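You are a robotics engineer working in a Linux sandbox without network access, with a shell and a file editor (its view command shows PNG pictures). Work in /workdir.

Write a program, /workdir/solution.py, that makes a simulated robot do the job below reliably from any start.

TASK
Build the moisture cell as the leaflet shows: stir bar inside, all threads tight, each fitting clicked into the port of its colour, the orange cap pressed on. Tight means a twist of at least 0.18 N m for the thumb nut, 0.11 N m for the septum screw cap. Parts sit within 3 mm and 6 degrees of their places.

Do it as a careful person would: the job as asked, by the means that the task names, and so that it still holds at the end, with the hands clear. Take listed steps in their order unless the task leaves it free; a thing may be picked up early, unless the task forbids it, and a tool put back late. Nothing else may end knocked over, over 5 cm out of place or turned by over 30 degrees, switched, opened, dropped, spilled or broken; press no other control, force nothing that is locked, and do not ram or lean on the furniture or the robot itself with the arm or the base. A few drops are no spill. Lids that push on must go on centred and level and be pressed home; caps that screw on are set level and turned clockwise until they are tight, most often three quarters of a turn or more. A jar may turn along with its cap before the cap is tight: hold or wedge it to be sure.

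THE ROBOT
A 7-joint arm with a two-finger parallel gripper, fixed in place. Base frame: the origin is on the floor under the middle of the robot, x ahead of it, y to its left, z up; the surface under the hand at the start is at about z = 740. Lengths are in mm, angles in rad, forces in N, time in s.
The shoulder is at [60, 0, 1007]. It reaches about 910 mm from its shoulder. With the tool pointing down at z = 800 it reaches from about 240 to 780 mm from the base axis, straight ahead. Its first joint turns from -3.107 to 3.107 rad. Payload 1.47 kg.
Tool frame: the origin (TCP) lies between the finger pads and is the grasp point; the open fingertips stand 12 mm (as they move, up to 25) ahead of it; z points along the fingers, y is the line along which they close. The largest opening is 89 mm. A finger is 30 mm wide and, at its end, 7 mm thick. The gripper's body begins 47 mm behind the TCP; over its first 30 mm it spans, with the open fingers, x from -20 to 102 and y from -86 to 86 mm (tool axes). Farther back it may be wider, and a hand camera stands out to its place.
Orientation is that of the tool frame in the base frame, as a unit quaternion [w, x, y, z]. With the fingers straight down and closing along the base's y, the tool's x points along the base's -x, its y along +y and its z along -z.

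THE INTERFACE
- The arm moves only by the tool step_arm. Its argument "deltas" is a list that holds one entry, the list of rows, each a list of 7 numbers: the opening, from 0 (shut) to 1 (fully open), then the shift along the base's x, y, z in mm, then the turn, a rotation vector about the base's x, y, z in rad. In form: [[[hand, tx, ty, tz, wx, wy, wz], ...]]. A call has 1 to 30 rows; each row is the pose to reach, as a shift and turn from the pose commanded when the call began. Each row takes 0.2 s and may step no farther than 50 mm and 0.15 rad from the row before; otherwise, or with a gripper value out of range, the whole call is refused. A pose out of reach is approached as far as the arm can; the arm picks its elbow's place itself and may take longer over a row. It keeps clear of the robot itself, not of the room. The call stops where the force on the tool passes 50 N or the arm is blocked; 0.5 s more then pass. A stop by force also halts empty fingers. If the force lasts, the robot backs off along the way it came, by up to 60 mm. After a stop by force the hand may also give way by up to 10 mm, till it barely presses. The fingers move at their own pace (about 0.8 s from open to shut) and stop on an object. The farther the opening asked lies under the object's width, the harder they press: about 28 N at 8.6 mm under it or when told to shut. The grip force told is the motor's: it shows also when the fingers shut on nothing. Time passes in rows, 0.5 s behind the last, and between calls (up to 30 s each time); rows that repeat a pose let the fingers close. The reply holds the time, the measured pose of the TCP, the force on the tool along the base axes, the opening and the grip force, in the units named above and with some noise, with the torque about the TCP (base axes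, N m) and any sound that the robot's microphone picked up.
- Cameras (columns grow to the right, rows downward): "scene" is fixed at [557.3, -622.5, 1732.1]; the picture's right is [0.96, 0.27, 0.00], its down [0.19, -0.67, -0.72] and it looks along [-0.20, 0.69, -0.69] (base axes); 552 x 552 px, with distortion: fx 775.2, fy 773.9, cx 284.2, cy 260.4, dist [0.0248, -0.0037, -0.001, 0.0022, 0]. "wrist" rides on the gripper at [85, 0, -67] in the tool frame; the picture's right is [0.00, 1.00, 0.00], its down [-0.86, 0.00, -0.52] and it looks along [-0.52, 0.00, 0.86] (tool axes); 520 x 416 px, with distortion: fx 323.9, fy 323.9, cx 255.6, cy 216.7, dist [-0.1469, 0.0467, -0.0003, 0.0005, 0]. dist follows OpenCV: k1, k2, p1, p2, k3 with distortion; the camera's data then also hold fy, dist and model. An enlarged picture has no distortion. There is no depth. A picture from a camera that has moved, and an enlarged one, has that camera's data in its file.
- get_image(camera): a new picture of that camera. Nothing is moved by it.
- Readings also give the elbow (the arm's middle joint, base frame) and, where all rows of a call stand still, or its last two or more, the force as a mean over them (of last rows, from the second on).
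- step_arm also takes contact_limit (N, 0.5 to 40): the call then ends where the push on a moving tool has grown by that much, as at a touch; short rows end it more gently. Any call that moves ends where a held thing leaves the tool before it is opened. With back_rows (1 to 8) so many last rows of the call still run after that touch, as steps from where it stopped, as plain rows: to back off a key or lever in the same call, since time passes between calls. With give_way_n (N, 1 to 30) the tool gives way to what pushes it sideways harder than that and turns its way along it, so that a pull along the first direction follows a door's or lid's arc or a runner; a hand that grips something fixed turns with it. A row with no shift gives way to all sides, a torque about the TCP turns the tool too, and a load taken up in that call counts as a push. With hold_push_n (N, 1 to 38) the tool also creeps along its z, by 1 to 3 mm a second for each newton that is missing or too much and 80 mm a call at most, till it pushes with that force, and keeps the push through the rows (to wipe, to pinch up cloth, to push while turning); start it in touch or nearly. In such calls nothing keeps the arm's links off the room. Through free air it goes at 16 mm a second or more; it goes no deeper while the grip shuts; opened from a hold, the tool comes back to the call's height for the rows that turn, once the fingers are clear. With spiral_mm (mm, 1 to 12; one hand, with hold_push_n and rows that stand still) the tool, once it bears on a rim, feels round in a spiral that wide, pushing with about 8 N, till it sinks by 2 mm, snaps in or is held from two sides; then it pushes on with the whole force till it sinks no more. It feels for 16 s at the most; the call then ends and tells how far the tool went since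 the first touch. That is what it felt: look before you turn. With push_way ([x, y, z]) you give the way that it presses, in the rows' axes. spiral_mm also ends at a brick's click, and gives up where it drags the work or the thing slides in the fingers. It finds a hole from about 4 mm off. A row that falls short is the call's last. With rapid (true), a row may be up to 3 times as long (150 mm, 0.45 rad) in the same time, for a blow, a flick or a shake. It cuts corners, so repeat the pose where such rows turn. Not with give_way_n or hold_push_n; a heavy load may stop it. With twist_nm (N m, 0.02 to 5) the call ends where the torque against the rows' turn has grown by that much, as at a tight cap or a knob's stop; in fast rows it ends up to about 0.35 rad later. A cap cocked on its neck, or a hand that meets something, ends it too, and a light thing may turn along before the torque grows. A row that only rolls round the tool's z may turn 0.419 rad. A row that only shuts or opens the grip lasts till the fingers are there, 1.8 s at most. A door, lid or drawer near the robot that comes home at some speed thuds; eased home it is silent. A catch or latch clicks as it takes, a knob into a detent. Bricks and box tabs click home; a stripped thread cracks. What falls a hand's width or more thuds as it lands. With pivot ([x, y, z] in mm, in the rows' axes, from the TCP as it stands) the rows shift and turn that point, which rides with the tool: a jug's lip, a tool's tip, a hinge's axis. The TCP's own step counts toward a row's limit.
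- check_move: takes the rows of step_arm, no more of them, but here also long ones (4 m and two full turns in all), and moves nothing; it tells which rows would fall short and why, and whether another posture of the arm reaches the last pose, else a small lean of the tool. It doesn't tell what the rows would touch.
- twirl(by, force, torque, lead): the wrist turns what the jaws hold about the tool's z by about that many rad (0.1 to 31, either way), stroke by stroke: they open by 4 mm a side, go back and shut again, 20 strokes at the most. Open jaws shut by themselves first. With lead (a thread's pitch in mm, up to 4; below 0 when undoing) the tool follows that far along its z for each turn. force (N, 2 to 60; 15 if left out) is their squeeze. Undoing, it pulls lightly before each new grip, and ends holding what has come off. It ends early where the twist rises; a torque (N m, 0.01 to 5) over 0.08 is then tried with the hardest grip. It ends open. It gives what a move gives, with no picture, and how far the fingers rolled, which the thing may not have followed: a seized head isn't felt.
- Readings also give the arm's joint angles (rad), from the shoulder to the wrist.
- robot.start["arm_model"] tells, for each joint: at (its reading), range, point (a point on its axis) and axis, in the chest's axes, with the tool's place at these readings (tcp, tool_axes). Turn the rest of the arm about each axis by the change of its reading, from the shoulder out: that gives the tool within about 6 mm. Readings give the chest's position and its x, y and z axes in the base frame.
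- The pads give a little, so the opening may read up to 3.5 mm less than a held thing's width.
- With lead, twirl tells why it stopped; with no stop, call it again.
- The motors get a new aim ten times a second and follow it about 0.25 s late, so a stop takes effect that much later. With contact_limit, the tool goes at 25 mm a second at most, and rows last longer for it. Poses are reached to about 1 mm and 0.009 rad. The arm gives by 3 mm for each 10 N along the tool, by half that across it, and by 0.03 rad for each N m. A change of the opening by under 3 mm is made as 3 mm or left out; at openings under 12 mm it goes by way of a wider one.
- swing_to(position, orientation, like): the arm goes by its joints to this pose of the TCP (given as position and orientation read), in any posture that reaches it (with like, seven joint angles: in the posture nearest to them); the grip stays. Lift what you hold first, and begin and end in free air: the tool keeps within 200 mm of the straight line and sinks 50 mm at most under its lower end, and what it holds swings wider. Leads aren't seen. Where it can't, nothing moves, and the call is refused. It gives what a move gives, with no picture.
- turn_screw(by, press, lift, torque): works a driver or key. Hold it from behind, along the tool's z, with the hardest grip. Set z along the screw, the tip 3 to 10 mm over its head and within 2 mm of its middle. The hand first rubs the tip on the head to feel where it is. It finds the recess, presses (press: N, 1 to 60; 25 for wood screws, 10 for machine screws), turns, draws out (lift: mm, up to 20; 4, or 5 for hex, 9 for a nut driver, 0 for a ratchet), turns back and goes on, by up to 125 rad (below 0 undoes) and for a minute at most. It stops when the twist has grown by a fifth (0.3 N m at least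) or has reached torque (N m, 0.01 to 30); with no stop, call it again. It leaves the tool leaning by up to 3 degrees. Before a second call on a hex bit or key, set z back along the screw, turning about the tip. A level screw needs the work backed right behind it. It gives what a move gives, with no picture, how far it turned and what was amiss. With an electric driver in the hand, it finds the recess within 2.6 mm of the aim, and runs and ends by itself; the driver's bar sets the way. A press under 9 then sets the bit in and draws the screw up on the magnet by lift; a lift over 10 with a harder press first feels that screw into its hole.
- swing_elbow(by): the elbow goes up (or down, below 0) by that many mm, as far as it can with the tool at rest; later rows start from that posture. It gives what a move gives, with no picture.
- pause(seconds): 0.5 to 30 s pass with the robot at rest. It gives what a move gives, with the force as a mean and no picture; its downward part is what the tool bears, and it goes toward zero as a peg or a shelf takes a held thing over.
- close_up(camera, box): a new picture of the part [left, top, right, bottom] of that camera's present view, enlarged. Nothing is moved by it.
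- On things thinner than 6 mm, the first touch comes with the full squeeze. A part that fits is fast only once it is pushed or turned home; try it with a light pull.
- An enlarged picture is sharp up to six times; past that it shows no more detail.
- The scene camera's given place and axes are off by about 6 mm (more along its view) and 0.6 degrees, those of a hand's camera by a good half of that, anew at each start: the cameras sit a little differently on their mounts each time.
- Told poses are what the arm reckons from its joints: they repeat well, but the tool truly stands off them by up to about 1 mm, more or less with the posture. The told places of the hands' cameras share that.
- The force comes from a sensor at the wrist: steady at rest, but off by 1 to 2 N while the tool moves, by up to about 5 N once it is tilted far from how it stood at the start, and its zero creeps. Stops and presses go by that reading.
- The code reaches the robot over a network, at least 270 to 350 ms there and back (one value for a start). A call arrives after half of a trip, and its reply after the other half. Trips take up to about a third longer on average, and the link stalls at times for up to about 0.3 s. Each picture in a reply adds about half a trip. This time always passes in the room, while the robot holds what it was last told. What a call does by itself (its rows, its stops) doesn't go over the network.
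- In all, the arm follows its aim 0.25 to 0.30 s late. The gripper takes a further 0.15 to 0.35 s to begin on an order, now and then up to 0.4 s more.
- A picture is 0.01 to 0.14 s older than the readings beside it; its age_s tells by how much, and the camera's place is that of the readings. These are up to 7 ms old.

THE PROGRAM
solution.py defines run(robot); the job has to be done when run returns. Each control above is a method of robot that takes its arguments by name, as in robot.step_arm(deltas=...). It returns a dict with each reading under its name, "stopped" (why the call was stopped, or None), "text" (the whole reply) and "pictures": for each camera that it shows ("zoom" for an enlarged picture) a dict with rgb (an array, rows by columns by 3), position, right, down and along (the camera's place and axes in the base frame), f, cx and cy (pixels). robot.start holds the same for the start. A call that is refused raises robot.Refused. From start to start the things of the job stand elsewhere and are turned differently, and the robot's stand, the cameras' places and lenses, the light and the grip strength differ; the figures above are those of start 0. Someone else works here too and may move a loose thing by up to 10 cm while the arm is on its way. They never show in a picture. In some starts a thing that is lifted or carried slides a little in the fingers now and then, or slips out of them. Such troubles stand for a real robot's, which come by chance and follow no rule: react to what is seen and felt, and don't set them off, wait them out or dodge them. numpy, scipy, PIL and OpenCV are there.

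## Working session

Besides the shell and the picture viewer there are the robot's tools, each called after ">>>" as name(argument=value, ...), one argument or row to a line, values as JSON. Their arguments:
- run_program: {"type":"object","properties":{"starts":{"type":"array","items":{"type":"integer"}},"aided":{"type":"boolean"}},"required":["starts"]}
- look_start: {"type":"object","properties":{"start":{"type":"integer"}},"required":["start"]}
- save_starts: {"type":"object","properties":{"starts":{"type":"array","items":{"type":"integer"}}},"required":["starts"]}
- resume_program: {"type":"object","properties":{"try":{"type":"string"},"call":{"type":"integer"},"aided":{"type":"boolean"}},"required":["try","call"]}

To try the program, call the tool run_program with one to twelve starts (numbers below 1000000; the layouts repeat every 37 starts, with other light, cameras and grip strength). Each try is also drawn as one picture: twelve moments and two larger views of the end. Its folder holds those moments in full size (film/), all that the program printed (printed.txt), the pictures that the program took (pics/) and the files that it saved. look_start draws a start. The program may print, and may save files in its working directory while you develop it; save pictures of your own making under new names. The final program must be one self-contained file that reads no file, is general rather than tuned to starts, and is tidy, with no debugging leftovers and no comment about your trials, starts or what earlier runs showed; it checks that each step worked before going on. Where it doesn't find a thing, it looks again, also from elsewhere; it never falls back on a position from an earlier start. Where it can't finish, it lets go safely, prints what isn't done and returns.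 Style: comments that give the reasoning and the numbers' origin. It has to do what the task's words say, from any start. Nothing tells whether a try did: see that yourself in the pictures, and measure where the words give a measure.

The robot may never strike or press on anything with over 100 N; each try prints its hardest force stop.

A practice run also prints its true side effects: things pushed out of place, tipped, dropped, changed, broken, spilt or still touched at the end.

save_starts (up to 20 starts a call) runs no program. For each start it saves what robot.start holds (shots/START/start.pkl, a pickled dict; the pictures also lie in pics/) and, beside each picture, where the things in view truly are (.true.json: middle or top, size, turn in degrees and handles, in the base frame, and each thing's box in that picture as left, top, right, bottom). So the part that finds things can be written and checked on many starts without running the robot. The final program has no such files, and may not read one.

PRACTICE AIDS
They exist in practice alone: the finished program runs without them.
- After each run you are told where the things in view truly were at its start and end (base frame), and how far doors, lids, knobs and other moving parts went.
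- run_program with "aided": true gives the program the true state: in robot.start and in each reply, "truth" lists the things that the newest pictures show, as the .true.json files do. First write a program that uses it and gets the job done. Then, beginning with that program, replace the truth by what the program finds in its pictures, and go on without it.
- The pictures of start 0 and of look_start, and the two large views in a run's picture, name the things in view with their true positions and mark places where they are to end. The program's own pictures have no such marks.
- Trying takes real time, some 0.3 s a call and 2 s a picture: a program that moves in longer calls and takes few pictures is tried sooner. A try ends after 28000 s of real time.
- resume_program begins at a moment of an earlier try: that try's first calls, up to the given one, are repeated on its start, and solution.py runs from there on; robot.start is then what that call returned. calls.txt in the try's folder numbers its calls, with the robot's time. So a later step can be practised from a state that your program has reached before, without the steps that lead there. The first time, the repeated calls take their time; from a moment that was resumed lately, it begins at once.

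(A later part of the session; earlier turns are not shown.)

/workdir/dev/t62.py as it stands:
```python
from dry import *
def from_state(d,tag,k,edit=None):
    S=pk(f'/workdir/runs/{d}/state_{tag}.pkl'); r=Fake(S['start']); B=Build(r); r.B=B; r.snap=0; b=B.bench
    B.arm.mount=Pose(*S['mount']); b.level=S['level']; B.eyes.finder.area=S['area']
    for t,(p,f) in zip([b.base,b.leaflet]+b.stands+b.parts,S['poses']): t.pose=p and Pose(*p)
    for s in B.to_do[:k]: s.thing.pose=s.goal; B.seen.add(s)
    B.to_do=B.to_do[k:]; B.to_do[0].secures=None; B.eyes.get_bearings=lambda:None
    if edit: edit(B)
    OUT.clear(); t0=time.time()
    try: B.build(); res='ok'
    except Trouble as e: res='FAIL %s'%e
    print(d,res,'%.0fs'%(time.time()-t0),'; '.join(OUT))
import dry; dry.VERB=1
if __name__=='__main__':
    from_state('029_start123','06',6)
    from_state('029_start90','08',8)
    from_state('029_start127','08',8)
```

```bash
cd /workdir; cat src/60_finding*; cat src/30_kit*
```

```text
# ---------------------------------------------------------------- finding things

LEVEL_MOVES = freedoms([EX, EY], [UP])


def peaks(image, size):
    """The pixels where spots about `size` across stand out from their surroundings, clearest first."""
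    spots = cv2.GaussianBlur(image, (0, 0), size / 2.8) - 0.8 * cv2.GaussianBlur(image, (0, 0), size)
    rows, columns = np.nonzero((spots >= cv2.dilate(spots, np.ones((int(size * 0.7) | 1,) * 2))) & (spots > 0.015))
    return [np.array([columns[k], rows[k]], float) for k in np.argsort(-spots[rows, columns])[:60]]


def yaws_of(kind, rest):
    """Turns to try, so close that the ends of the thing are never over 3 mm off."""
    period, arm = (2 * math.pi, kind.height / 2) if rest in ('lying', 'tipped') else (kind.period, kind.radius)
    return np.linspace(0, period, max(1, math.ceil(period * arm / 6)), endpoint=False)


def attitudes(kind):
    """Orientations in which a part may have come to rest, so close that its ends are never over 7 mm off."""
    step = float(np.clip(10 / kind.size, 0.2, 0.4))
    steepest = 0.7 if kind in (LID, RING) else math.pi / 2 if kind in (BAR, SIEVE) else math.pi
    tilts = [turn(heading(way) * tilt) for tilt in np.linspace(0, steepest, math.ceil(steepest / step) + 1)
             for way in np.linspace(0, 2 * math.pi, max(1, round(2 * math.pi * math.sin(tilt) / step)), endpoint=False)]
    return [tilt @ turn(UP * spin) for tilt in tilts for spin in np.arange(0, kind.period or step, step)], step


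def vote(views, kind, turns, points, grain):
    """For each of some orientations, the score and the pose at that one of some points where all views
    together show the thing best."""
    centre, found = points.mean(0), []
    offsets = [view.project(points) - view.project(centre) for view in views]
    radii = [np.abs(offset).max() / view.scale(centre) + 2 * grain for view, offset in zip(views, offsets)]
    cells = {}
    for R in turns:
        total = 0
        for k, view in enumerate(views):
            scores, shrink, share = score_map(view, kind.solids, kind.skin, kind.placed(centre, R), radii[k], grain)
            if k not in cells:
                cells[k] = (np.round(offsets[k] / shrink).astype(int) + len(scores) // 2) @ [1, len(scores)]
            total = total + scores.ravel()[cells[k]] * min(1, share / 0.6)
        found.append((float(total.max()) / len(views), kind.placed(points[total.argmax()], R)))
    return sorted(found, key=lambda pair: -pair[0])


def calibrate(views, base):
    """The hand camera's true place on its mount, and the base's pose, from views of its ring and studs."""
    mount_moves, base_moves = freedoms(np.eye(3), np.eye(3) / 10), freedoms(np.eye(3), [UP])
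    apparent = []
    for view in views:
        view.camera = view.told
        # The told camera is off by up to 12 mm, so each view first finds the base for itself.
        guesses = [base.shifted(view.camera.axis * depth) for depth in (-8, 0, 8)]
        pose, _ = search(view, BASE_MARKS, None, guesses, 25, 0.8)
        apparent.append(fit([view], BASE_MARKS, pose, base_moves, (3, 2, 1, 0.6))[0])

    def unpack(x):
        return nudged(Pose(), mount_moves, x[:6], np.zeros(3)), nudged(base, base_moves, x[6:], base.p)

    x = np.zeros(10)
    for reach, softness in ((0.8, 30), (1.5, 0.6), (1.0, 0.6), (0.6, 0.6), (0.4, 0.6)):
        pairs = [match_edges(view, BASE_MARKS, pose, reach) for view, pose in zip(views, apparent)]

        def misfit(y):
            mount, pose = unpack(y)
            return np.concatenate([((view.project(pose(points), view.told * mount) - found) * normals).sum(1)
                                   / view.scale(base.p) for view, (points, found, normals, _) in zip(views, pairs)])

        weights = np.concatenate([pair[3] for pair in pairs])
        for soft in (softness, 0.6):
            x = solve(misfit, x, weights, soft, np.full(10, 0.01))
        mount, pose = unpack(x)
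        apparent = [pose] * len(views)
        for view in views:
            view.camera = view.told * mount
    return mount, pose, float(np.average(np.abs(misfit(x)) < 0.6, weights=weights + 0.1))


class Finder:
    """Finds things in wide pictures of the bench."""

    def __init__(self, bench):
        self.bench = bench
        self.area = None  # the outline of the bench top

    def find_base(self, view):
        """The base shows as a blue ring, 68 mm across; the turn comes from its block and studs."""
        best, best_score, level = None, 0.3, self.bench.level
        blobs, _ = ndimage.label(ndimage.binary_dilation(view.shade('blue') > 0.3))
        for rows, columns in ndimage.find_objects(blobs):
            point = view.at_height([(columns.start + columns.stop) / 2, (rows.start + rows.stop) / 2], level + 40)
            if 50 < (columns.stop - columns.start) / view.scale(point) < 100:
                poses = [upright([*point[:2], level], yaw) for yaw in np.radians(np.arange(0, 360, 5))]
                pose, score = search(view, BASE.solids, None, poses, 8)
                if score > best_score:
                    best, best_score = fit([view], BASE.solids, pose, LEVEL_MOVES, (5, 3, 2))[0], score
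        return best

    def find_leaflet(self, views):
        """The leaflet stands behind the base and faces it."""
        base = self.bench.base.pose
        view = min(views, key=lambda view: norm((view.eye - base.p)[:2]))
        pose = base * upright([0, 200, 0]) * LEAFLET_LEAN
        for radius, span in ((130, 0.5), (45, 0.15), (12, 0.04)):
            poses = [pose.turned(turn(UP * yaw), pose.p) for yaw in np.linspace(-span, span, 25)]
            pose, _ = search(view, LEAFLET_FACE, None, poses, radius, radius / 25)
        self.bench.leaflet.pose = fit(views, LEAFLET_FACE, pose, LEVEL_MOVES, (4, 2))[0] * LEAFLET_LEAN.inverse()

    def find_area(self, views):
        """Outlines the bench: the patches of plain ground that reach up to the base."""
        base = self.bench.base.pose
        cells = base(np.moveaxis(np.mgrid[-700:700:4, -400:400:4, 0:1], 0, -1)[:, :, 0])
        votes = np.zeros(cells.shape[:2])
        for view in views:
            pixels = view.project(cells)
            u, v = np.moveaxis(np.clip(np.round(pixels), 0, view.size - 1).astype(int), -1, 0)
            _, saturation, brightness = np.moveaxis(view.hsv(1)[v, u], -1, 0)
            open_view = view.shows(pixels) & ~view.covered(view.fingers + self.bench.shapes(), 6)[v, u]
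            votes += open_view * np.where((saturation < 0.1) & (np.abs(brightness - 1) < 0.22), 1, -1)
        patches, _ = ndimage.label(ndimage.binary_opening(votes > 0, iterations=3))
        beside_base = patches[np.linalg.norm(cells - base.p, axis=-1) < 220]
        top = np.isin(patches, beside_base[beside_base > 0])
        self.area = cv2.boxPoints(cv2.minAreaRect(cells[top][:, :2].astype(np.float32)))

    def inside(self, point):
        """How far (mm) a point lies inside the bench's edge."""
        return cv2.pointPolygonTest(self.area, tuple(map(float, point[:2])), True)

    def seeds(self, views, kind):
        """Places worth trying, as (view, point): unexplained spots of the kind's colour and size."""
        size = 2 * min(kind.hull.half[:2])
        z = self.bench.level + min(kind.height, 3 * size)
        found = []
        for view in views:
            image = np.maximum(view.slopes(1).max(0) - 0.15, 0)
            if kind.skin:
                image = image * cv2.dilate(view.shade(kind.skin[0][0]), np.ones((3, 3)))
            image = image * ~view.covered(view.fingers + self.bench.shapes(self.holders(kind)), 2.5)
            scale = view.scale(view.at_height(view.centre, z))
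            points = [view.at_height(pixel, z) for pixel in peaks(image, min(size, 16 if kind is LID else 99) * scale)]
            found += [(view, point) for point in points if self.inside(point) > 0][:6 if kind.period else 12]
        return found

    def holders(self, kind):
        """The things that may take up the same place: the rack and what stands in it."""
        rack = self.bench.stands[0]
        if kind is rack.kind:
            return [part for part in self.bench.parts if 'racked' in part.kind.rests]
        return [rack] if 'racked' in kind.rests else []

    def find(self, thing, views, rests):
        """Looks for a thing in some views, and sets its pose if it is there. Gives the likeliest pose, if any."""
        kind, size = thing.kind, thing.kind.size

        def screen(point):
            for view in views:
                view.screens = self.bench.screens(view.eye, point, size)

        for view in views:
            view.discount(self.bench.shapes(self.holders(kind)))
        rough = []
        for (view, point), rest in itertools.product(self.seeds(views, kind), rests):
            screen(point)
            yaws = self.bench.base.pose.yaw + yaws_of(kind, rest)
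            poses = [self.bench.resting(kind, rest, point, yaw) for yaw in yaws]
            rough.append(search(view, kind.solids, kind.skin, poses, 6 + 0.55 * size, size / 30))
        best, best_score = None, 0.15
        for pose, _ in sorted(rough, key=lambda found: -found[1])[:4 + 2 * len(rests)]:
            screen(pose(kind.middle))
            pose, _ = fit(views, kind.solids, pose, LEVEL_MOVES, (3, 2, 1.5))
            score = evidence(views, kind.solids, kind.skin, pose)
            if score > best_score and self.plausible(kind, pose):
                best, best_score = pose, score
        if best:
            # A part that lies close to another thing has lost some edges along with that thing's.
            for view in views:
                view.discount([])
            screen(best(kind.middle))
            best_score = evidence(views, kind.solids, kind.skin, best)
        # Clear glass, and parts that stand half hidden in the rack, show fewer of their edges.
        thing.pose = best if best_score > (0.25 if kind is GLASS or 'racked' in rests else 0.35) else None
        note('find', kind.name, best_score)
        return best

    def find_fallen(self, thing, views, point, radius):
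        """Looks for a part that may rest on or against other things, any way up, within a radius of a point."""
        bench, kind = self.bench, thing.kind
        grain, (turns, step) = float(np.clip(kind.size / 18, 1, 2.5)), attitudes(kind)
        across = np.arange(-radius, radius + 1, 2 * grain)
        heights = np.arange(min(kind.hull.half), 150, 2 * grain) + bench.level
        points = np.stack(np.meshgrid(point[0] + across, point[1] + across, heights), -1).reshape(-1, 3)
        gaps = np.minimum(bench.gaps(points, 0, self.holders(kind), kind.size + 1), points[:, 2] - bench.level)
        # Its middle is neither inside another thing nor farther from all than its own size.
        points = points[(gaps > 2) & (gaps < kind.size) & ((points[:, 2] < bench.level + 50 + kind.size) | (gaps < 15))]
        for view in views:
            view.discount(bench.shapes(self.holders(kind)))
            view.screens = []
        rough = []
        for _, pose in vote(views, kind, turns, points, grain):
            if len(rough) < 8 and all(norm(pose(kind.middle) - other(kind.middle)) > 8
                                      or angle_between(pose.axis, other.axis) > 2 * step for other in rough):
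                rough.append(pose)
        best, best_score = None, 0.0
        for pose in rough:
            for pose, score in self.refine(kind, views, pose, step / 2, grain / 2):
                if score > best_score and self.plausible(kind, pose):
                    best, best_score = pose, score
        note('fallen', kind.name, best_score, best and (best(kind.middle), best.axis))
        thing.pose = best if best_score > 0.27 else None

    def refine(self, kind, views, pose, step, grain):
        """Fits a rough pose with all its freedoms, and laid flat if it nearly is; gives each with its score."""
        bench, middle, axes = self.bench, pose(kind.middle), pose.R.T[:3 if kind.period else 2]
        for view in views:
            view.screens = bench.screens(view.eye, middle, kind.size + 10)

        def fitted(turns, points, moves):
            found = vote(views, kind, turns, points, grain)[0][1]
            found, share = fit(views, kind.solids, found, moves, (3 * grain, 1.5, 1.0, 0.6, 0.4))
            return found, math.sqrt(share * evidence(views, kind.solids, kind.skin, found, 0.8))

        turns = [turn(np.array(x) @ axes) @ pose.R for x in itertools.product((-step, 0, step), repeat=len(axes))]
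        offsets = np.array(list(itertools.product(range(-6, 7), repeat=3))) * 1.6 * grain
        if kind in (CAP, SCREW_CAP):  # their outlines hardly tell one end from the other
            turns += [R @ turn(EX * math.pi) for R in turns]
        pose, score = fitted(turns, middle + offsets, freedoms(np.eye(3), axes))
        # Whatever doesn't rest flat has to lean on something.
        if bench.room(pose(husk(kind)), 0) < 4:
            yield pose, 0.9 * score
        for rest in kind.rests:
            flat = bench.resting(kind, rest, pose(kind.middle), bearing(pose.axis) if leans(pose) else pose.yaw)
            if angle_between(flat.axis, pose.axis) < 0.35 and norm(flat(kind.middle) - pose(kind.middle)) < 12:
                turns = [turn(UP * yaw) @ flat.R for yaw in (-step / 2, 0, step / 2)]
                yield fitted(turns, flat(kind.middle) + offsets[offsets[:, 2] == 0], LEVEL_MOVES)

    def plausible(self, kind, pose):
        """Whether a thing could be there: on the bench, and in nothing but a part that it may have pushed aside."""
        bench, middle, skip = self.bench, pose(kind.middle), self.holders(kind)
        points = pose(husk(kind))
        return (self.inside(middle) > -12 and bench.clearance(kind, pose) > -2.5
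                and bench.room(middle[None], 0, skip) > 2.5 and bench.room(points, 0, skip) > -14
                and bench.room(points, 0, skip + bench.parts) > -2.5)

    def recheck(self, thing, views):
        """Corrects the record of a loose part that may have been pushed aside."""
        pose, middle, thing.pose = thing.pose, thing.middle, None
        self.find(thing, views, thing.kind.rests)
        if thing.pose is None or not 4 < norm(thing.middle - middle) < 80:
            thing.pose = pose


# ---------------------------------------------------------------- the kit
# Sizes are in mm, measured on the parts in calibrated close-ups. A part's z is its axis and
# its origin the middle of the end that is lowest in the finished cell.

class Kind:
    """A sort of thing.

    bands: its coloured faces, the most telling colour first.
    grip: width, lowest and highest point of the stretch that the pads may take.
    rests: the ways in which it is looked for on the bench.
    period: the turn about its axis after which it looks the same; 0 if it is round."""

    def __init__(self, name, solids, bands=(), grip=None, rests=('upright',), period=0.0):
        self.name, self.solids, self.grip, self.rests, self.period = name, solids, grip, rests, period
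        self.skin = [np.concatenate(column) for column in zip(*bands)]
        corners = np.vstack([solid.corners() for solid in solids])
        self.hull = Block(*zip(corners.min(0), corners.max(0)))
        self.middle = self.hull.middle
        self.height = corners[:, 2].max()
        self.radius = np.abs(corners[:, :2]).max()
        self.size = norm(self.hull.half)

    def extent(self, way):
        return max(solid.extent(way) for solid in self.solids)

    def placed(self, middle, R):
        return Pose(middle - R @ self.middle, R)


class Thing:
    """One object in the room; its pose is None while its place is unknown."""

    def __init__(self, kind, pose=None):
        self.kind, self.pose = kind, pose

    @property
    def middle(self):
        return self.pose(self.kind.middle)


def band(colour, first, last, at=(0, 0, 0)):
    """Spots of one colour on a round face that runs between two (height, radius)."""
    rings = np.linspace(first, last, 2 + int(math.dist(first, last) / 9))
    spots = np.array([heading(a) * r + UP * h + at for h, r in rings for a in np.arange(10) * math.pi / 5])
    return np.full(len(spots), colour), spots


def mark(h, r, x=0.0, y=0.0):
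    """A circle that shows in pictures but hides nothing: the rim of a hole."""
    return Lathe([(h, r)], at=(x, y, 0), clear=True)


def stand(name, half_length, height, hole, hole_places):
    solids = [Block((-half_length, half_length), (-28, 28), (0, 3)),
              Block((-half_length, half_length), (-20, 20), (3, height))]
    bands = [band('pale', (height, 12), (height, 15), EX * x) for x in (18 - half_length, half_length - 18)]
    return Kind(name, solids + [mark(height, hole, x) for x in hole_places], bands, period=math.pi)


PLUG = [(0, 3.3), (2, 5), (9, 5), (11, 5), (16, 5)]
PLUG_LENGTH = 16.0


def fitting(name, colour, tail=0.0, tail_radius=0.0, nub=False):
    """A ribbed head (16 across, 34 long) over a plug with a black ring, and a tail under that."""
    shape = PLUG + [(16, 8.05), (49, 8.05), (50, 7.1)] + ([(50, 4), (56, 4)] if nub else [])
    shape = ([(0, tail_radius), (tail, tail_radius)] if tail else []) + [(h + tail, r) for h, r in shape]
    bands = [band(colour, (tail + 19, 8.05), (tail + 47, 8.05)),
             band('light', (tail + 56, 2), (tail + 56, 1)) if nub else band(colour, (tail + 50, 5), (tail + 50, 2))]
    rests = ('racked', 'lying') if tail else ('lying', 'upright', 'inverted')
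    return Kind(name, [Lathe(shape)], bands, (16.1, tail + 16, tail + 49), rests)


STUDS = [np.array([x, 20.0, 0.0]) for x in (-64, 64)]
BASE_TOP, STUD_SHOULDER, STUD_TOP = 35.0, 110.0, 129.2
BASE_SINK = 0.5  # a fit of the ring and the studs puts the base this much higher than a touch does
BASE_MARKS = [Lathe([(BASE_TOP, 33.9), (45.5, 33.9)], [(BASE_TOP, 28.9), (43.5, 28.9), (45.5, 30.9)])] + [
    Lathe([(BASE_TOP, 5.95), (STUD_SHOULDER, 5.95), (STUD_SHOULDER, 2.95), (STUD_TOP - 1, 2.95), (STUD_TOP, 2)],
          at=stud) for stud in STUDS]
BASE = Kind('base', [Block((-85, 85), (-60, 60), (0, BASE_TOP - BASE_SINK)), Block((-107, 107), (-11, 11), (0, 3))]
            + [Lathe([(3, 5), (4.5, 5)], at=EX * x) for x in (-97.5, 97.5)] + BASE_MARKS,
            [band('blue', (45, 31), (45, 32))], period=2 * math.pi)

# The five ports stand on a circle of 28 mm, counter-clockwise from the side of the stud holes.
LID_TOP, PORT_TOP, NECK_TOP = 10.0, 18.0, 28.0
PORTS = {colour: heading(math.radians(90 + 72 * k)) * 28
         for k, colour in enumerate(('orange', 'black', 'green', 'yellow', 'blue'))}
LID = Kind('lid', [Block((-78, 78), (-50, 50), (0, LID_TOP)),
                   Lathe([(LID_TOP, 8), (NECK_TOP - 1, 8), (NECK_TOP, 7)], [(NECK_TOP - 1.2, 4.25), (NECK_TOP, 5.6)])]
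           + [Lathe([(LID_TOP, 8.35), (PORT_TOP, 8.35)], [(PORT_TOP - 1.5, 5.05), (PORT_TOP, 6.65)], port)
              for port in PORTS.values()]
           + [mark(LID_TOP, 3.5, *stud[:2]) for stud in STUDS],
           [band(colour, (PORT_TOP, 7), (PORT_TOP, 7.2), PORTS[colour])
            for colour in ('green', 'yellow', 'blue', 'orange', 'black')],
           (16, PORT_TOP - 0.2, NECK_TOP - 1), period=2 * math.pi)

GLASS_FLOOR = 4.0
ANY_WAY = ('upright', 'inverted', 'lying')
# The tilt of the axis in each rest. A tipped glass or septum rests on the edge of its foot and on its shoulder.
TILTS = {'upright': 0, 'racked': 0, 'tipped': 1.16, 'lying': math.pi / 2, 'inverted': math.pi}
# What shows through the glass is bent, so it counts as opaque; the rim at 49.7 is its blue line.
GLASS = Kind('glass cell', [Lathe([(0, 27), (16, 27), (34.2, 42), (49.7, 42), (72, 42)],
                                  [(6, 23.5), (17.8, 23.5), (34, 38.5), (72, 38.5)])],
             (), (84, 42.8, 72), ANY_WAY + ('tipped',))
GLASS_FOOT = (54, 0, 16)  # a second grip, for a glass that stands on its rim
# Many a bright edge looks like the bar, so the darker ground on all its sides counts as well.
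BAR_GROUND = np.array([(0, y, h) for y in (-9, 9) for h in np.linspace(-3, 28, 7)] + [(0, 0, -6), (0, 0, 31)] * 3)
BAR = Kind('stir bar', [Lathe([(0.1, 1), (1.2, 2.9), (4, 4), (21, 4), (23.8, 2.9), (24.9, 1)], smooth=True)],
           [band('white', (3.5, 4), (21.5, 4)), (np.full(len(BAR_GROUND), 'dim'), BAR_GROUND)], (8, 3, 22), ('lying',))
RING = Kind('seal ring', [Lathe([(0, 46.5), (12, 46.5)], [(0, 43), (9, 43), (9, 38), (12, 38)])],
            [band('brick', (12, 41), (12, 44))], (11.6, 4.8, 12))
NUT = Kind('thumb nut', [Lathe([(0, 7.75), (5, 7.75), (5, 13.05), (16, 13.05)], [(0, 3.3), (16, 3.3)])],
           [band('dark', (16, 10.5), (16, 6)), band('black', (7, 13.05), (14, 13.05)),
            band('dark', (5, 9), (5, 11))], (26.2, 6.8, 16), ANY_WAY)
SEPTUM = Kind('septum', [Lathe([(0, 3.5), (0.7, 4.2), (8, 4.2), (8, 7.5), (16, 7.5), (17, 6.5)])],
              [band('red', (10, 7.5), (15, 7.5)), band('red', (17, 5), (17, 2)), band('red', (2, 4.2), (7, 4.2))],
              (15, 8, 16), ANY_WAY + ('tipped',))
SCREW_CAP = Kind('septum screw cap', [Lathe([(0, 12), (20.5, 12)], [(0, 8.5), (18, 8.5), (18, 4), (20.5, 4)])],
                 [band('light', (20.5, 9.5), (20.5, 6.5)), band('grey', (3, 12), (18, 12)),
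                  band('black', (20.5, 2), (20.5, 1))], (24.2, 3.8, 20.5), ANY_WAY)
TUBE = Kind('drying tube', [Lathe(PLUG + [(16, 10.5), (32, 10.5), (66, 10.35)]), mark(66, 8.55)],
            [band('orange', (19, 10.5), (29, 10.5)), band('light', (36, 10.35), (62, 10.35))],
            (20.8, 16, 66), ('lying', 'upright', 'inverted'))
SIEVE = Kind('sieve cartridge', [Lathe([(0.8, 8), (5.8, 8), (51.8, 8), (56.8, 8)])],
             [band('tan', (9, 8), (49, 8)), band('tan', (56.8, 5.5), (56.8, 2))], (16, 46.5, 57), ('upright', 'lying'))
CAP = Kind('orange cap', [Lathe([(0, 13.5), (25, 13.5)]), mark(0, 10.7)],
           [band('orange', (3, 13.5), (22, 13.5)), band('orange', (25, 9), (25, 3)),
            band('orange', (0, 12), (0, 12.2))], (27, 3.8, 25), ANY_WAY)
STOPPER = fitting('port stopper', 'yellow')
ELECTRODE = fitting('electrode', 'black', 36, 3, nub=True)
DRAIN = fitting('drain tube', 'green', 36, 2)
DOSER = fitting('dosing tip', 'blue', 36, 2)

# In the order in which they are looked for: what is found can't be mistaken for a later, plainer part.
PARTS = [LID, RING, DRAIN, DOSER, ELECTRODE, STOPPER, TUBE, CAP, SIEVE, SEPTUM, GLASS, NUT, NUT, SCREW_CAP, BAR]

RACK_TOP = 64.0
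STANDS = [stand('rack', 81, RACK_TOP, 8, ()), stand('stopper stand', 66, 28, 5.65, (-30, 30)),
          stand('septum stand', 56, 14, 4.8, (-25, 25)), stand('sieve stand', 28.5, 26, 8.75, (0,))]

# The leaflet is a board 420 wide whose top leans 145 back at a height of 265; its origin is the
# middle of its foot. As an obstacle it is a flight of steps that encloses the board and its prop.
LEAFLET_LEAN = Pose((0, 0, 0), turn(-EX * math.atan2(145, 265)))
LEAFLET_FACE = [Block((-210.5, 210.5), (0, 1), (0, 302))]
LEAFLET = Kind('leaflet', [Block((-212, 212), (h * 145 / 265 - 2, 192), (0, h + 19)) for h in range(0, 265, 19)])
```

```bash
cd /workdir; cat src/90_build*; cat dev/t72.py dev/t73.py dev/t63.py
```

```text
# ---------------------------------------------------------------- the leaflet's steps

class Step:
    """A part, its seat in the frame of the thing that takes it, and how far it travels inside that thing.

    rim: the height over its seat at which the close fit begins, if that is less than the entry.
    thread: pitch in mm and the twist to ask for in N m. snaps: it clicks home under a push."""

    def __init__(self, thing, host, seat, entry, rim=None, thread=None, snaps=False):
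        self.thing, self.host, self.seat, self.entry, self.rim = thing, host, seat, entry, rim or entry
        self.thread, self.snaps = thread, snaps
        self.inserted = False  # the part stands at or over its seat, with the hand off it
        self.fast = False  # it has been heard to click, or felt to be tight
        self.pressed_again = False
        self.secures = None  # the step before, if its part lies loose till this one is done

    @property
    def goal(self):
        return self.host.pose * self.seat


def leaflet_steps(bench):
    base, part = bench.base, bench.part
    glass, lid, tube = part(GLASS), part(LID), part(TUBE)
    nuts = [thing for thing in bench.parts if thing.kind is NUT]

    def plug(kind, colour):
        length = kind.grip[1]
        return Step(part(kind), lid, Pose(PORTS[colour] + UP * (PORT_TOP - length)), length, PLUG_LENGTH, snaps=True)

    # The twists are 1.4 times those that count as tight, to allow for the sensor and the pads' give.
    return [Step(glass, base, Pose(UP * (BASE_TOP - BASE_SINK)), 10.5),
            # The fingers reach no deeper into the glass than to 26 mm over its foot.
            Step(part(BAR), glass, Pose([-BAR.middle[2], 0, 26], turn(EY * math.pi / 2)), 50),
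            Step(part(RING), glass, Pose(UP * (GLASS.height - 9)), 9),
            Step(lid, base, Pose(UP * (STUD_SHOULDER - BASE_SINK)), 19.5),
            *(Step(nut, base, Pose(stud + UP * (STUD_SHOULDER + LID_TOP - BASE_SINK)), 9.5, thread=(1.0, 0.25))
              for nut, stud in zip(nuts, STUDS)),
            Step(part(SEPTUM), lid, Pose(UP * (NECK_TOP - 8)), 8),
            Step(part(SCREW_CAP), lid, Pose(UP * (NECK_TOP - 9)), 18, 9.5, (2.0, 0.16)),
            plug(TUBE, 'orange'),
            Step(part(SIEVE), tube, Pose(UP * 20), 45.5),
            Step(part(CAP), tube, Pose(UP * 57), 20, 9, snaps=True),
            plug(DOSER, 'blue'), plug(ELECTRODE, 'black'), plug(STOPPER, 'yellow'), plug(DRAIN, 'green')]


class Build:
    """Goes through the steps, checks each, and mends what goes wrong."""

    def __init__(self, robot):
        self.arm = Arm(robot)
        self.bench = Bench(self.arm.linkage.shoulder)
        self.pilot = Pilot(self.arm, self.bench)
        self.eyes = Eyes(self.pilot)
        self.hands = Hands(self.eyes)
        self.to_do = leaflet_steps(self.bench)
        for before, step in itertools.pairwise(self.to_do):
            step.secures = None if before.thread or before.snaps else before
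        self.seen = set()  # the steps whose parts were seen in place since anything last went amiss

    def build(self):
        self.persist(self.eyes.get_bearings, 3)
        while self.to_do:
            step = self.to_do[0]
            if step.thing.kind in (GLASS, LID):
                self.clear_site()
            self.persist(lambda: self.carry_out(step), 7)
            self.to_do.pop(0)
            note('DONE', step.thing.kind.name)

    def persist(self, action, attempts):
        """Tries an action till it goes through, each time with an empty hand."""
        for left in reversed(range(attempts)):
            try:
                self.empty_hand()
                return action()
            except (Trouble, ValueError) as trouble:  # a fit to a useless picture may break down in a ValueError
                if not left:
                    raise
                print(f'Trying again: {trouble}.')
                self.seen.clear()
                note('TROUBLE', trouble)

    def empty_hand(self):
        """Puts a part that is still held back where it came from, or notes where it was lost."""
        hands, thing = self.hands, self.pilot.carried
        if thing:
            self.arm.grip(self.arm.opening)
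            if hands.holding:
                hands.set_down(hands.origin)
            else:
                pose, self.pilot.carried = hands.load, None
                self.eyes.lost[thing] = pose(thing.kind.middle)

    def clear_site(self):
        """Moves away the parts that the hand could no longer get at when their turn comes."""
        bench, poses, hemmed_in = self.bench, {step.thing: step.thing.pose for step in self.to_do}, []
        for step in self.to_do:
            thing = step.thing
            if (thing.pose and step is not self.to_do[0] and thing.kind.rests[0] != 'racked' and thing.kind.radius < 20
                    and BASE.hull.distance(bench.base.pose.local(thing.middle)) < 110
                    and not any(ways_out(self.pilot, thing, rest) for rest in parking_rests(thing))):
                hemmed_in.append(thing)
            thing.pose = step.goal
        for thing, pose in poses.items():
            thing.pose = pose
        for thing in hemmed_in:
            # What can't be moved now is tried again in its turn.
            with contextlib.suppress(Trouble):
                self.persist(lambda: self.park(thing), 2)

    def park(self, thing, step=None, make_room=True):
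        """Moves a part to the open bench; if it can't be got at, its nearest neighbour goes first."""
        note('park', thing.kind.name)
        self.seen.clear()
        for _ in range(6):
            if thing.pose is None:
                self.eyes.find_again(thing)
            if move := self.best_parking(thing, step):
                if self.hands.take(thing, move.hold, move.taking):
                    self.hands.set_down(move.placing)
                    thing.pose = self.bench.dropped(thing.kind, thing.pose)
                    return
            elif push := shoving(self.pilot, self.eyes.finder, thing):
                note('drag', push[0].p, push[0].axis, push[2])
                self.hands.shove(thing, *push)
            elif make_room and (neighbours := self.neighbours(thing)):
                self.park(neighbours[0], make_room=False)
            else:
                break
        raise Trouble(f'the fingers can not get at the {thing.kind.name}')

    def best_parking(self, thing, step):
        """A move to the open bench; with a step given, one after which the part is easy to take for that step."""
        costs = {}
        for move in itertools.islice(parkings(self.pilot, self.eyes.finder, thing), 12 if step else 1):
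            onward = step and self.way_in(step, self.bench.dropped(thing.kind, move.placing.pose))
            costs[move] = onward.hold.cost + onward.taking.cost + onward.placing.cost if onward else math.inf
            if onward and onward.taking.cost < 0.8:
                break
        return min(costs, key=costs.get, default=None)

    def neighbours(self, thing):
        """The parts still to be built in that lie within 80 mm of one, the nearest first."""
        points = thing.pose(husk(thing.kind))
        gaps = {step.thing: step.thing.kind.hull.distance(step.thing.pose.local(points)).min() for step in self.to_do
                if step.thing is not thing and step.thing.pose and not step.inserted}
        return sorted((other for other in gaps if gaps[other] < 80), key=gaps.get)

    def way_in(self, step, pose, last_resort=False):
        """The best move that takes a step's part from a pose straight to its place, or None."""
        # The fingers go inside the glass, with the bar and with the ring.
        end = destination(self.pilot, step.thing, step.goal, (step.host,) if step.host.kind is GLASS else ())
        end.tight = last_resort
        return best_move(holds_for(step.thing.kind, pose, step.goal), source(self.pilot, step.thing, pose), end,
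                         16 if last_resort else 12)

    def fetch(self, step):
        """Takes a part in a hold with which it can be built in, by way of the open bench if need be.
        Gives the approach to its place."""
        thing, parked = step.thing, False
        for _ in range(5):
            if thing.pose is None:
                self.eyes.find_again(thing)
            if step.secures and step.secures not in self.seen and norm((thing.pose.p - step.goal.p)[:2]) > 30:
                self.carry_out(step.secures)
            move = self.way_in(step, thing.pose) or (self.way_in(step, thing.pose, True) if parked else None)
            note('plan', thing.kind.name, move and (move[0].cost, move[1].cost, move[2].cost, move[0].tool.axis, move[0].tool(UP * tips_ahead(move[0].width))))
            if move is None:
                self.park(thing, step)
                parked = True
            elif self.hands.take(thing, move.hold, move.taking):
                return move.placing
        raise Trouble(f'the {thing.kind.name} could not be taken')

    def carry_out(self, step):
        thing = step.thing
        if step.secures and not step.secures.inserted:
            self.carry_out(step.secures)
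        # A part that slipped out over its place may have fallen into it.
        if thing in self.eyes.lost and norm((self.eyes.lost[thing] - step.goal(thing.kind.middle))[:2]) < 30:
            self.look_at(step)
        if not step.inserted:
            self.insert(step)
        if step.thread and not step.fast:
            self.tighten(step)
        if step.snaps and not step.fast:
            self.arm.clicked = False
            self.hands.press(thing, step.goal)
            step.fast = self.arm.clicked
        height = self.look_at(step)
        if height is None:
            raise Trouble(f'the {thing.kind.name} is not at its place')
        if height > 2.5 or (step.snaps and not step.fast):
            # A push fit is pressed once more before it is taken out and put in afresh.
            step.inserted, step.fast = step.snaps and not step.pressed_again, False
            step.pressed_again = step.inserted
            raise Trouble(f'the {thing.kind.name} is not home and stands {height:.0f} mm over its seat')
        self.seen.add(step)

    def look_at(self, step):
        """Looks for a part at its place and records what is seen; gives its height over its seat, or None."""
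        thing, goal, eyes = step.thing, step.goal, self.eyes
        thing.pose, heights = goal, []
        if thing.kind is BAR:
            thing.pose = eyes.bar_in_glass(step.host)
            heights = [0.0] if thing.pose else []
        else:
            # Bad news is believed only when further looks bear it out.
            for _ in eyes.stations_round(thing, goal):
                if pose := eyes.on_cell(thing, goal, step.host):
                    heights.append(pose.p[2] - goal.p[2])
                    if heights[-1] < 2:
                        break
            if heights and min(heights) > 2.5:
                thing.pose = goal.shifted(UP * min(heights))
        step.inserted = bool(heights)
        if heights:
            eyes.lost.pop(thing, None)
        else:
            thing.pose, step.fast = None, False
            eyes.lost.setdefault(thing, goal(thing.kind.middle))
        return min(heights, default=None)

    def insert(self, step):
        """Brings a part to its place and takes it as far home as the hold allows."""
        hands, kind = self.hands, step.thing.kind
        placing = self.fetch(step)
        self.arm.clicked = step.fast = False
        for _ in range(3):
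            goal = hands.carry(placing, step.entry + 15, step.host)
            if self.lower(step, goal):
                break
        else:
            self.pilot.blocked.append(placing.pose * hands.hold.tool)
            raise Trouble(f'the {kind.name} does not go in')
        if step.thread:
            self.start_thread(step, goal)
        else:
            step.fast = step.snaps and self.arm.clicked
            step.inserted = True
            hands.let_go(placing.opening, step.goal)

    def lower(self, step, goal):
        """Lowers the carried part into its place; tells whether it went in. If not, it is lifted out again."""
        arm, hands = self.arm, self.hands
        if not hands.aim(goal, step.entry + 3):
            return False
        if step.thing.kind is BAR:
            return hands.feel_down(hands.left(goal)) < 15
        if step.entry > step.rim + 20 and hands.feel_down(step.entry - step.rim) < 3:
            # A thin tail goes in first, with room to spare; it is the plug that needs the aim.
            hands.aim(goal, step.rim + 3, UP * (step.entry - step.rim))
        # Threads and the ramps of clicks begin well over the seat, but past the rim.
        past_rim = step.rim - 1.3
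        enough = past_rim if step.thread else past_rim - 2 if step.snaps else 2.0
        for second_try in (False, True):
            if second_try:
                hands.feel_round()
                note('spiral', hands.left(goal), arm.wrench, arm.clicked)
            hands.feel_down(hands.left(goal) + 2, stride=2.5 if step.rim < 30 else 3.5)
            left = hands.left(goal)
            note('touch', left, arm.wrench)
            if left < past_rim and not step.thread and (step.snaps or left > 1):
                # The pads' friction bears 26 N; if the tool sinks past the seat, the part slides in them.
                hands.push(26 if step.snaps else 8, goal.p, arm.pose.p[2] - left + (-2.5 if step.snaps else 1))
            if hands.left(goal) < enough:
                return True
        # A part that sticks is in after all; pulling harder would lift what it sticks in.
        left = hands.left(goal)
        return left < step.entry and bool(arm.shift(UP * (step.entry + 3 - left), stride=5, contact_limit=6))

    def start_thread(self, step, goal):
        """Gives a nut or cap its first turn with the grip that brought it, so that it can't tip on its thread."""
        left, (pitch, torque) = self.hands.left(goal), step.thread
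        step.thing.pose, self.pilot.carried, step.inserted = goal, None, True
        rolled, _ = self.hands.twirl(2 * math.pi, pitch, torque)
        self.run_down(step, goal, left - rolled * pitch / (2 * math.pi))

    def run_down(self, step, goal, left):
        """Turns a threaded part that stands between the open fingers, `left` mm over its seat, till it is tight."""
        arm, kind, (pitch, torque) = self.arm, step.thing.kind, step.thread
        for _ in range(5):
            # The part may have slid in the fingers on its way, so each round begins with the pads well down on it.
            tips = kind.grip[1] + 1.5 + max(left, 0)
            arm.settle(Pose(goal(UP * (tips + tips_ahead(kind.grip[0]))), arm.pose.R), within=0.6)
            rolled, step.fast = self.hands.twirl(20, pitch, torque)
            left -= rolled * pitch / (2 * math.pi)
            note('twirled', left, step.fast)
            if step.fast:
                break
        self.hands.rise()
        if not step.fast:
            raise Trouble(f'the {kind.name} did not get tight')

    def tighten(self, step):
        """Comes back to a threaded part that stands on its thread."""
        kind, goal = step.thing.kind, step.goal
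        left = self.look_at(step)
        if left is None:
            raise Trouble(f'the {kind.name} is not at its place')
        hold = holds_for(kind, goal, goal)[0]
        coming = destination(self.pilot, step.thing, goal).approach(hold)
        if coming.pose is None:
            raise Trouble(f'there is no room to turn the {kind.name}')
        self.pilot.set_jaws(coming.opening)
        above = (coming.pose * hold.tool).shifted(UP * (max(left, 0) + 25))
        self.pilot.travel(above, coming.posture)
        if self.hands.feel_down(25) > 2.5:
            raise Trouble(f'the fingers met something on their way to the {kind.name}')
        self.run_down(step, goal, left)

    def withdraw(self):
        """Leaves the hand empty, open and well above the bench."""
        for _ in range(2):
            with contextlib.suppress(Trouble):
                self.empty_hand()
        with contextlib.suppress(Trouble):
            self.arm.shift(UP * self.pilot.headroom(self.arm.pose, 39))
            if not self.pilot.carried:
                self.pilot.set_jaws(FULL_OPEN)


def run(robot):
    build = Build(robot)
    try:
        build.build()
        print('The moisture cell is built.')
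    except Exception as trouble:  # whatever it was, the hand has to end empty and clear
        print(f'Stopped: {trouble}. Not done: ' + ', '.join(step.thing.kind.name for step in build.to_do) + '.')
    build.withdraw()
from tools import *
load_src(globals())
arm,b,S=state(globals(),'033_start23','04')
P=Pilot(arm,b)
def rep(q,w):
    q=np.array(q); tool=arm.linkage.pose(q); pts,need=hand_points(round(w))
    W=tool(pts)
    out=[]
    for t in b.things():
        own=t.pose.local(W); d=np.min([s.distance(own) for s in t.kind.solids],axis=0); k=d.argmin()
        if d[k]<45: out.append((t.kind.name,round(d[k],1),pts[k].round().tolist(),own[k].round().tolist()))
    print(tool.p.round(1),tool.R[:,0].round(2),tool.axis.round(2),'limb',round(P.limb_gap(q),1)); [print('   ',o) for o in out]
rep([0.777,0.639,-0.007,1.361,0.012,1.15,1.304],40)
rep([0.789,0.841,-0.016,1.171,0.012,1.127,2.087],40)
for t in b.things(): print(t.kind.name,b.base.pose.local(t.pose.p).round(),round(t.pose.yaw-b.base.pose.yaw,2)) if t.kind in (LEAFLET,NUT,LID) else 0
print(b.base.pose.p,b.base.pose.yaw)
from tools import *
load_src(globals())
arm,b,S=state(globals(),'033_start21','13')
E=Eyes(Pilot(arm,b)); E.bench_colour=S['colour']
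t=b.part(STOPPER); print(t.middle,t.pose.axis)
def cu(points,border,skip):
    v=getview(globals(),'034_start21',399,arm,S); m=np.mean(points,axis=0)
    v.screens=b.screens(v.eye,m,np.linalg.norm(points-m,axis=1).max(),skip); return v
E.close_up=cu
def note(*a,show=None): print(*a)
p0=t.pose
E.inspect(t)
t.pose=p0.turned(turn(UP*math.pi),p0(UP*33)); print('flipped',t.middle)
p=E.inspect(t); print(p and p(STOPPER.middle))
from t62 import *
import dry
SW=[]
_sw=Fake.swing_to
def sw(s,position,orientation,like):
    SW.extend(np.linspace(s.q,like,5)); return _sw(s,position,orientation,like)
Fake.swing_to=sw
for a in sys.argv[1:]:
    d,tag=a.split('/'); SW.clear(); from_state(d,tag,int(tag)); Q=np.array(SW)
    fold=np.maximum(np.abs(Q[:,2])-.3,0)*np.maximum(Q[:,3]-2.6,0); print('   fold %.3f'%fold.max(),Q[fold.argmax()],'max q3',Q[np.abs(Q[:,2]).argmax()],'max q4',Q[Q[:,3].argmax()])
```

```bash
cd /workdir/dev; nproc; free -g | head -2; cat dry.py; cat t65.py; cat t62.py; cat tools.py; grep -n "raised\|clear_way\|\.route(" ../src/*
```

```text
2
               total        used        free      shared  buff/cache   available
Mem:               3           0           3           0           0           3
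# dry run of the whole build with a kinematic stand-in for the robot
from tools import *
import copy, traceback
OUT=[]
def note(*a,show=None):
    if a[0] in('TROUBLE','park','drag'): OUT.append(' '.join(map(str,a)))
    if a[0]=='plan' and a[2] and VERB: OUT.append('%s %.1f+%.1f'%(a[1][:3]+a[1][-3:],a[2][0],a[2][1]))
VERB=0
load_src(globals())
cal=pk('cal.pkl')
class Fake:
    class Refused(Exception): pass
    def __init__(s,start):
        s.start=start; s.L=Linkage(start); s.q=np.array(start['joint angles']); s.pose=s.L.pose(s.q); s.w=88.7; s.n=0; s.heard=''
    def audit(s,pose,w):
        B=s.B; b=B.bench
        if b.base.pose is None: return
        pts=pose(hand_points(round(w))[0]); c=B.pilot.carried
        for what,P in (('hand',pts),)+((('load',pose(B.pilot.seat(husk(c.kind)))),) if c else ()):
            for t in b.things():
                if t is c or norm(t.middle-pose.p)>t.kind.size+220: continue
                own=t.pose.local(P)
                if t.kind.hull.distance(own).min()>0: continue
                g=min(so.distance(own).min() for so in t.kind.solids)
                cur=B.to_do[0] if B.to_do else None
                if g<-0.3 and not (what=='load' and (t in b.stands or cur and (t is cur.host or t.kind in (RING,GLASS,SEPTUM,LID,SIEVE) and cur.host.kind in (BASE,LID,TUBE) and g>-4))) and not (cur and t is cur.thing and g>-3.5):
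                    m='HIT %s/%s in %s'%(what,t.kind.name,cur and cur.thing.kind.name)
                    if not any(o.startswith(m) for o in OUT): OUT.append(m+' %.1f'%g)
    def reply(s,stopped=None,**k):
        s.audit(s.pose,s.w)
        x,y,z,w=Rotation.from_matrix(s.pose.R).as_quat(); s.n+=1; h,s.heard=s.heard,''
        return dict({'position':s.pose.p.tolist(),'orientation':[w,x,y,z],'joint angles':s.q.tolist(),'width':s.w,'wrist_force':[0,0,0],'torque':[0,0,0],'stopped':stopped,'text':h},**k)
    def step_arm(s,deltas,**o):
        rows=np.array(deltas[0]); assert len(rows)<=30
        d=np.diff(np.vstack([np.zeros(6),rows[:,1:]]),axis=0); assert np.linalg.norm(d[:,:3],axis=1).max()<=50 and np.linalg.norm(d[:,3:],axis=1).max()<=.15
        p0=s.pose
        for r in rows[[len(rows)//2,-1]]:
            want=Pose(p0.p+r[1:4],turn(r[4:])@p0.R); (q,),(c,)=s.L.inverse([want],s.q)
            if c==np.inf:
                e=norm(s.L.pose(q).p-want.p)
                if e>2: OUT.append('SHORT %s by %.0f'%(s.B.to_do[0].thing.kind.name if s.B.to_do else '',e)); want=s.L.pose(q)
            s.q,s.pose=q,want; s.audit(want,s.w)
        w=rows[-1,0]*89
        if s.grasp and w<s.grasp: w=s.grasp
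        else: s.grasp=0
        s.w=w
        return s.reply()
    grasp=0
    def swing_to(s,position,orientation,like):
        for q in np.linspace(s.q,like,7)[1:-1]: s.audit(s.L.pose(q),s.w)
        s.q=np.array(like); s.pose=s.L.pose(s.q); return s.reply()
    def twirl(s,by,**k): s.w=s.B.hands.hold.width+12; s.grasp=0; return s.reply('torque asked' if by>10 else None,**{'fingers rolled':by})
class V: screens=[]
Eyes.close_up=lambda s,*a:V()
Eyes.inspect=lambda s,t:t.pose
Eyes.in_hand=lambda s,v:(s.pilot.seat,1)
Eyes.sight=lambda s,h,v:np.zeros(3)
Eyes.on_cell=lambda s,t,g,h:g
Hands.clinging=lambda s,t:False
def _bar(s,g):
    floor=g.pose(UP*8)
    if not s.pilot.go_to_any([s.arm.viewpoint(floor,250,s.arm.pose.yaw+a,.54) for a in (0,.5,-.5,1,-1)]): OUT.append('nobarview')
    return upright(floor)*Pose(-EX*12.5,turn(EY*math.pi/2))
Eyes.bar_in_glass=_bar
def _push(s,f,p,home):
    if f>30 or s.arm.robot.snap: s.arm.clicked=True
Hands.push=_push
_co=Hands.close_on
def _co2(s,thing,hold,tool,h):
    r=s.arm.robot; g=s.arm.grip
    def grip(o): r.grasp=hold.width; g(o)
    s.arm.grip=grip
    try: _co(s,thing,hold,tool,h)
    finally: s.arm.grip=g
Hands.close_on=_co2
_sh=Hands.shove
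def _sh2(s,thing,tool,posture,shift):
    old=thing.pose; _sh(s,thing,tool,posture,shift); thing.pose=old.shifted(shift); s.eyes.lost.pop(thing)
Hands.shove=_sh2
def world(i):
    f=f'/workdir/dev/worlds/{i}.pkl'
    S=pk(f); return S
def dry(i,seed=None):
    S=world(i); r=Fake(S['start']); B=Build(r); r.B=B; r.snap=0; b=B.bench
    def gb():
        B.arm.mount=Pose(*S['mount']); b.level=S['level']; B.eyes.finder.area=S['area']
        for t,p in zip([b.base,b.leaflet]+b.stands+b.parts,S['poses']): t.pose=p and Pose(*p)
        if seed is not None: shuffle(B,np.random.default_rng(seed))
    B.eyes.get_bearings=gb
    OUT.clear(); t=time.time()
    try: B.build(); B.withdraw(); res='ok'
    except Trouble as e: res='FAIL %s'%e
    except Exception: res=traceback.format_exc()
    print(i,seed,res,r.n,'calls %.0fs'%(time.time()-t),'|','; '.join(OUT),flush=True)
    return B
def shuffle(B,rng):
    b=B.bench; base=b.base.pose; sh=B.arm.linkage.shoulder
    loose=[t for t in b.parts if t.kind.rests[0]!='racked']; old={t:t.pose for t in loose}
    for t in loose: t.pose=None
    for t in sorted(loose,key=lambda t:-t.kind.radius):
        rest='lying' if t.kind in (BAR,TUBE,STOPPER) else 'upright'
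        while True:
            p=base([rng.uniform(-420,420),rng.uniform(-165,130),0]); pose=b.resting(t.kind,rest,p,rng.uniform(0,6.3))
            if 300<norm((p-sh)[:2])<735 and B.eyes.finder.inside(p)>t.kind.radius+10 and b.room(pose(husk(t.kind)),0)>14: break
        t.pose=pose
if __name__=='__main__':
    VERB='-v' in sys.argv
    for a in sys.argv[1:]:
        if a!='-v': i,_,s=a.partition(':'); dry(int(i),int(s) if s else None)
from dry import *
import dry
_sw=Fake.swing_to
def sw(s,position,orientation,like):
    Q=np.linspace(s.q,like,5); fold=np.maximum(np.abs(Q[:,2])-.3,0)*np.maximum(Q[:,3]-2.6,0)
    if fold.max()>0.2: OUT.append('FOLD %.2f'%fold.max())
    if fold.max()>0.3: raise s.Refused('fold')
    return _sw(s,position,orientation,like)
Fake.swing_to=sw
for seed in range(int(sys.argv[1]),int(sys.argv[2])):
    dry.dry([0,1,2,3,4,5,6,7,8,9,11,12,13][seed%13],seed)
from dry import *
def from_state(d,tag,k,edit=None):
    S=pk(f'/workdir/runs/{d}/state_{tag}.pkl'); r=Fake(S['start']); B=Build(r); r.B=B; r.snap=0; b=B.bench
    B.arm.mount=Pose(*S['mount']); b.level=S['level']; B.eyes.finder.area=S['area']
    for t,(p,f) in zip([b.base,b.leaflet]+b.stands+b.parts,S['poses']): t.pose=p and Pose(*p)
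    for s in B.to_do[:k]: s.thing.pose=s.goal; B.seen.add(s)
    B.to_do=B.to_do[k:]; B.to_do[0].secures=None; B.eyes.get_bearings=lambda:None
    if edit: edit(B)
    OUT.clear(); t0=time.time()
    try: B.build(); res='ok'
    except Trouble as e: res='FAIL %s'%e
    print(d,res,'%.0fs'%(time.time()-t0),'; '.join(OUT))
import dry; dry.VERB=1
if __name__=='__main__':
    from_state('029_start123','06',6)
    from_state('029_start90','08',8)
    from_state('029_start127','08',8)
import pickle, sys, glob, json, os, time
def load_src(g, upto='99'):
    g.setdefault('note',lambda *a,**k:None)
    for f in sorted(glob.glob('/workdir/src/*.py')):
        if os.path.basename(f)[:2]<=upto: exec(compile(open(f).read(),f,'exec'),g)
import numpy as np, cv2
np.set_printoptions(precision=2, suppress=True, linewidth=200)
def pk(f): return pickle.load(open(f,'rb'))
def draw(g, view, things, k=1, spacing=0.8, im=None, col=(0,255,0)):
    if im is None: im=cv2.resize(view.rgb[...,::-1].clip(0,255).astype(np.uint8),None,fx=k,fy=k,interpolation=cv2.INTER_CUBIC)
    for solids,pose in things:
        P,T=g['outline'](solids,pose,view.eye,spacing); P=P[view.sees(pose(P))]
        for u in view.project(pose(P)):
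            u=(u+0.5)*k-0.5
            cv2.circle(im,(int(u[0]*8),int(u[1]*8)),6,col,-1,cv2.LINE_AA,3)
    return im
def grid(ims,cols,out):
    H=max(i.shape[0] for i in ims); W=max(i.shape[1] for i in ims)
    ims=[cv2.copyMakeBorder(i,0,H-i.shape[0],0,W-i.shape[1],0) for i in ims]
    while len(ims)%cols: ims.append(np.zeros_like(ims[0]))
    cv2.imwrite(out,np.vstack([np.hstack(ims[i:i+cols]) for i in range(0,len(ims),cols)]))
def folder(i):
    return f'/workdir/runs/006_start{i}' if i in (2,3) else f'/workdir/runs/009_start{i}'
def pics(d):
    fs=sorted(glob.glob(d+'/p[0-9]*.pkl')); return [pk(f) for f in fs]
def truth(i):
    T=json.load(open(f'/workdir/shots/{i}/pics/000_scene.true.json'))['things']
    return T
NAMES={'glass cell':'GLASS','cell stir bar':'BAR','seal ring':'RING','cell lid':'LID','septum':'SEPTUM','sieve cartridge':'SIEVE','thumb nut':'NUT','septum screw cap':'SCREW_CAP','platinum electrode':'ELECTRODE','dosing tip':'DOSER','drain tube':'DRAIN','port stopper':'STOPPER','drying tube':'TUBE','drying tube cap':'CAP'}

def mkview(g,P,arm):
    v=g['View'](P); v.tool=v.told*arm.camera_in_tool.inverse()
    if 'tcp' in P: v.tool.p=np.array(P['tcp']); v.told=v.tool*arm.camera_in_tool
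    v.camera=v.told*arm.mount; v.fingers=[(g['finger_solids'](P['width']),v.tool)]; return v
def mkarm(g,d):
    class R: start=pk(d+'/start.pkl')
    return g['Arm'](R)

def state(g,d,tag):
    S=pk(f'/workdir/runs/{d}/state_{tag}.pkl')
    class R: start=S['start']
    arm=g['Arm'](R); Pose=g['Pose']; arm.mount=Pose(*S['mount']); b=g['Bench'](arm.linkage.shoulder); b.level=S['level']
    for t,(p,f) in zip([b.base,b.leaflet]+b.stands+b.parts,S['poses']): t.pose=p and Pose(*p); t.fitted=f
    return arm,b,S
def getview(g,d,n,arm,S=None):
    P=pk(f'/workdir/runs/{d}/p{n:03d}.pkl'); v=mkview(g,P,arm); v.truth=P.get('truth')
    if S: v.bench_colour=S['colour']
    return v
def calls(d,pat):
    L=open(f'/workdir/runs/{d}/log.txt').read().splitlines(); out=[]; n=0
    for l in L:
        if l[:1].isdigit(): n=int(l.split()[0])
        if pat in l: out.append(n)
    return out
../src/50_bench.py:99:    def clear_way(self, a, b, margin):
../src/50_bench.py:106:    def raised(self, q, lift):
../src/50_bench.py:136:        start, end = arm.posture, self.raised(posture, drop) if drop else posture
../src/50_bench.py:137:        for a, b in itertools.pairwise(self.route(start, posture if end is None else end)):
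../src/50_bench.py:156:        lifted = functools.cache(lambda k, lift: self.raised((start, end)[k], lift))
../src/50_bench.py:163:                        self.clear_way(a, b, min(margin, room)) for a, b in itertools.pairwise(stops)):
```

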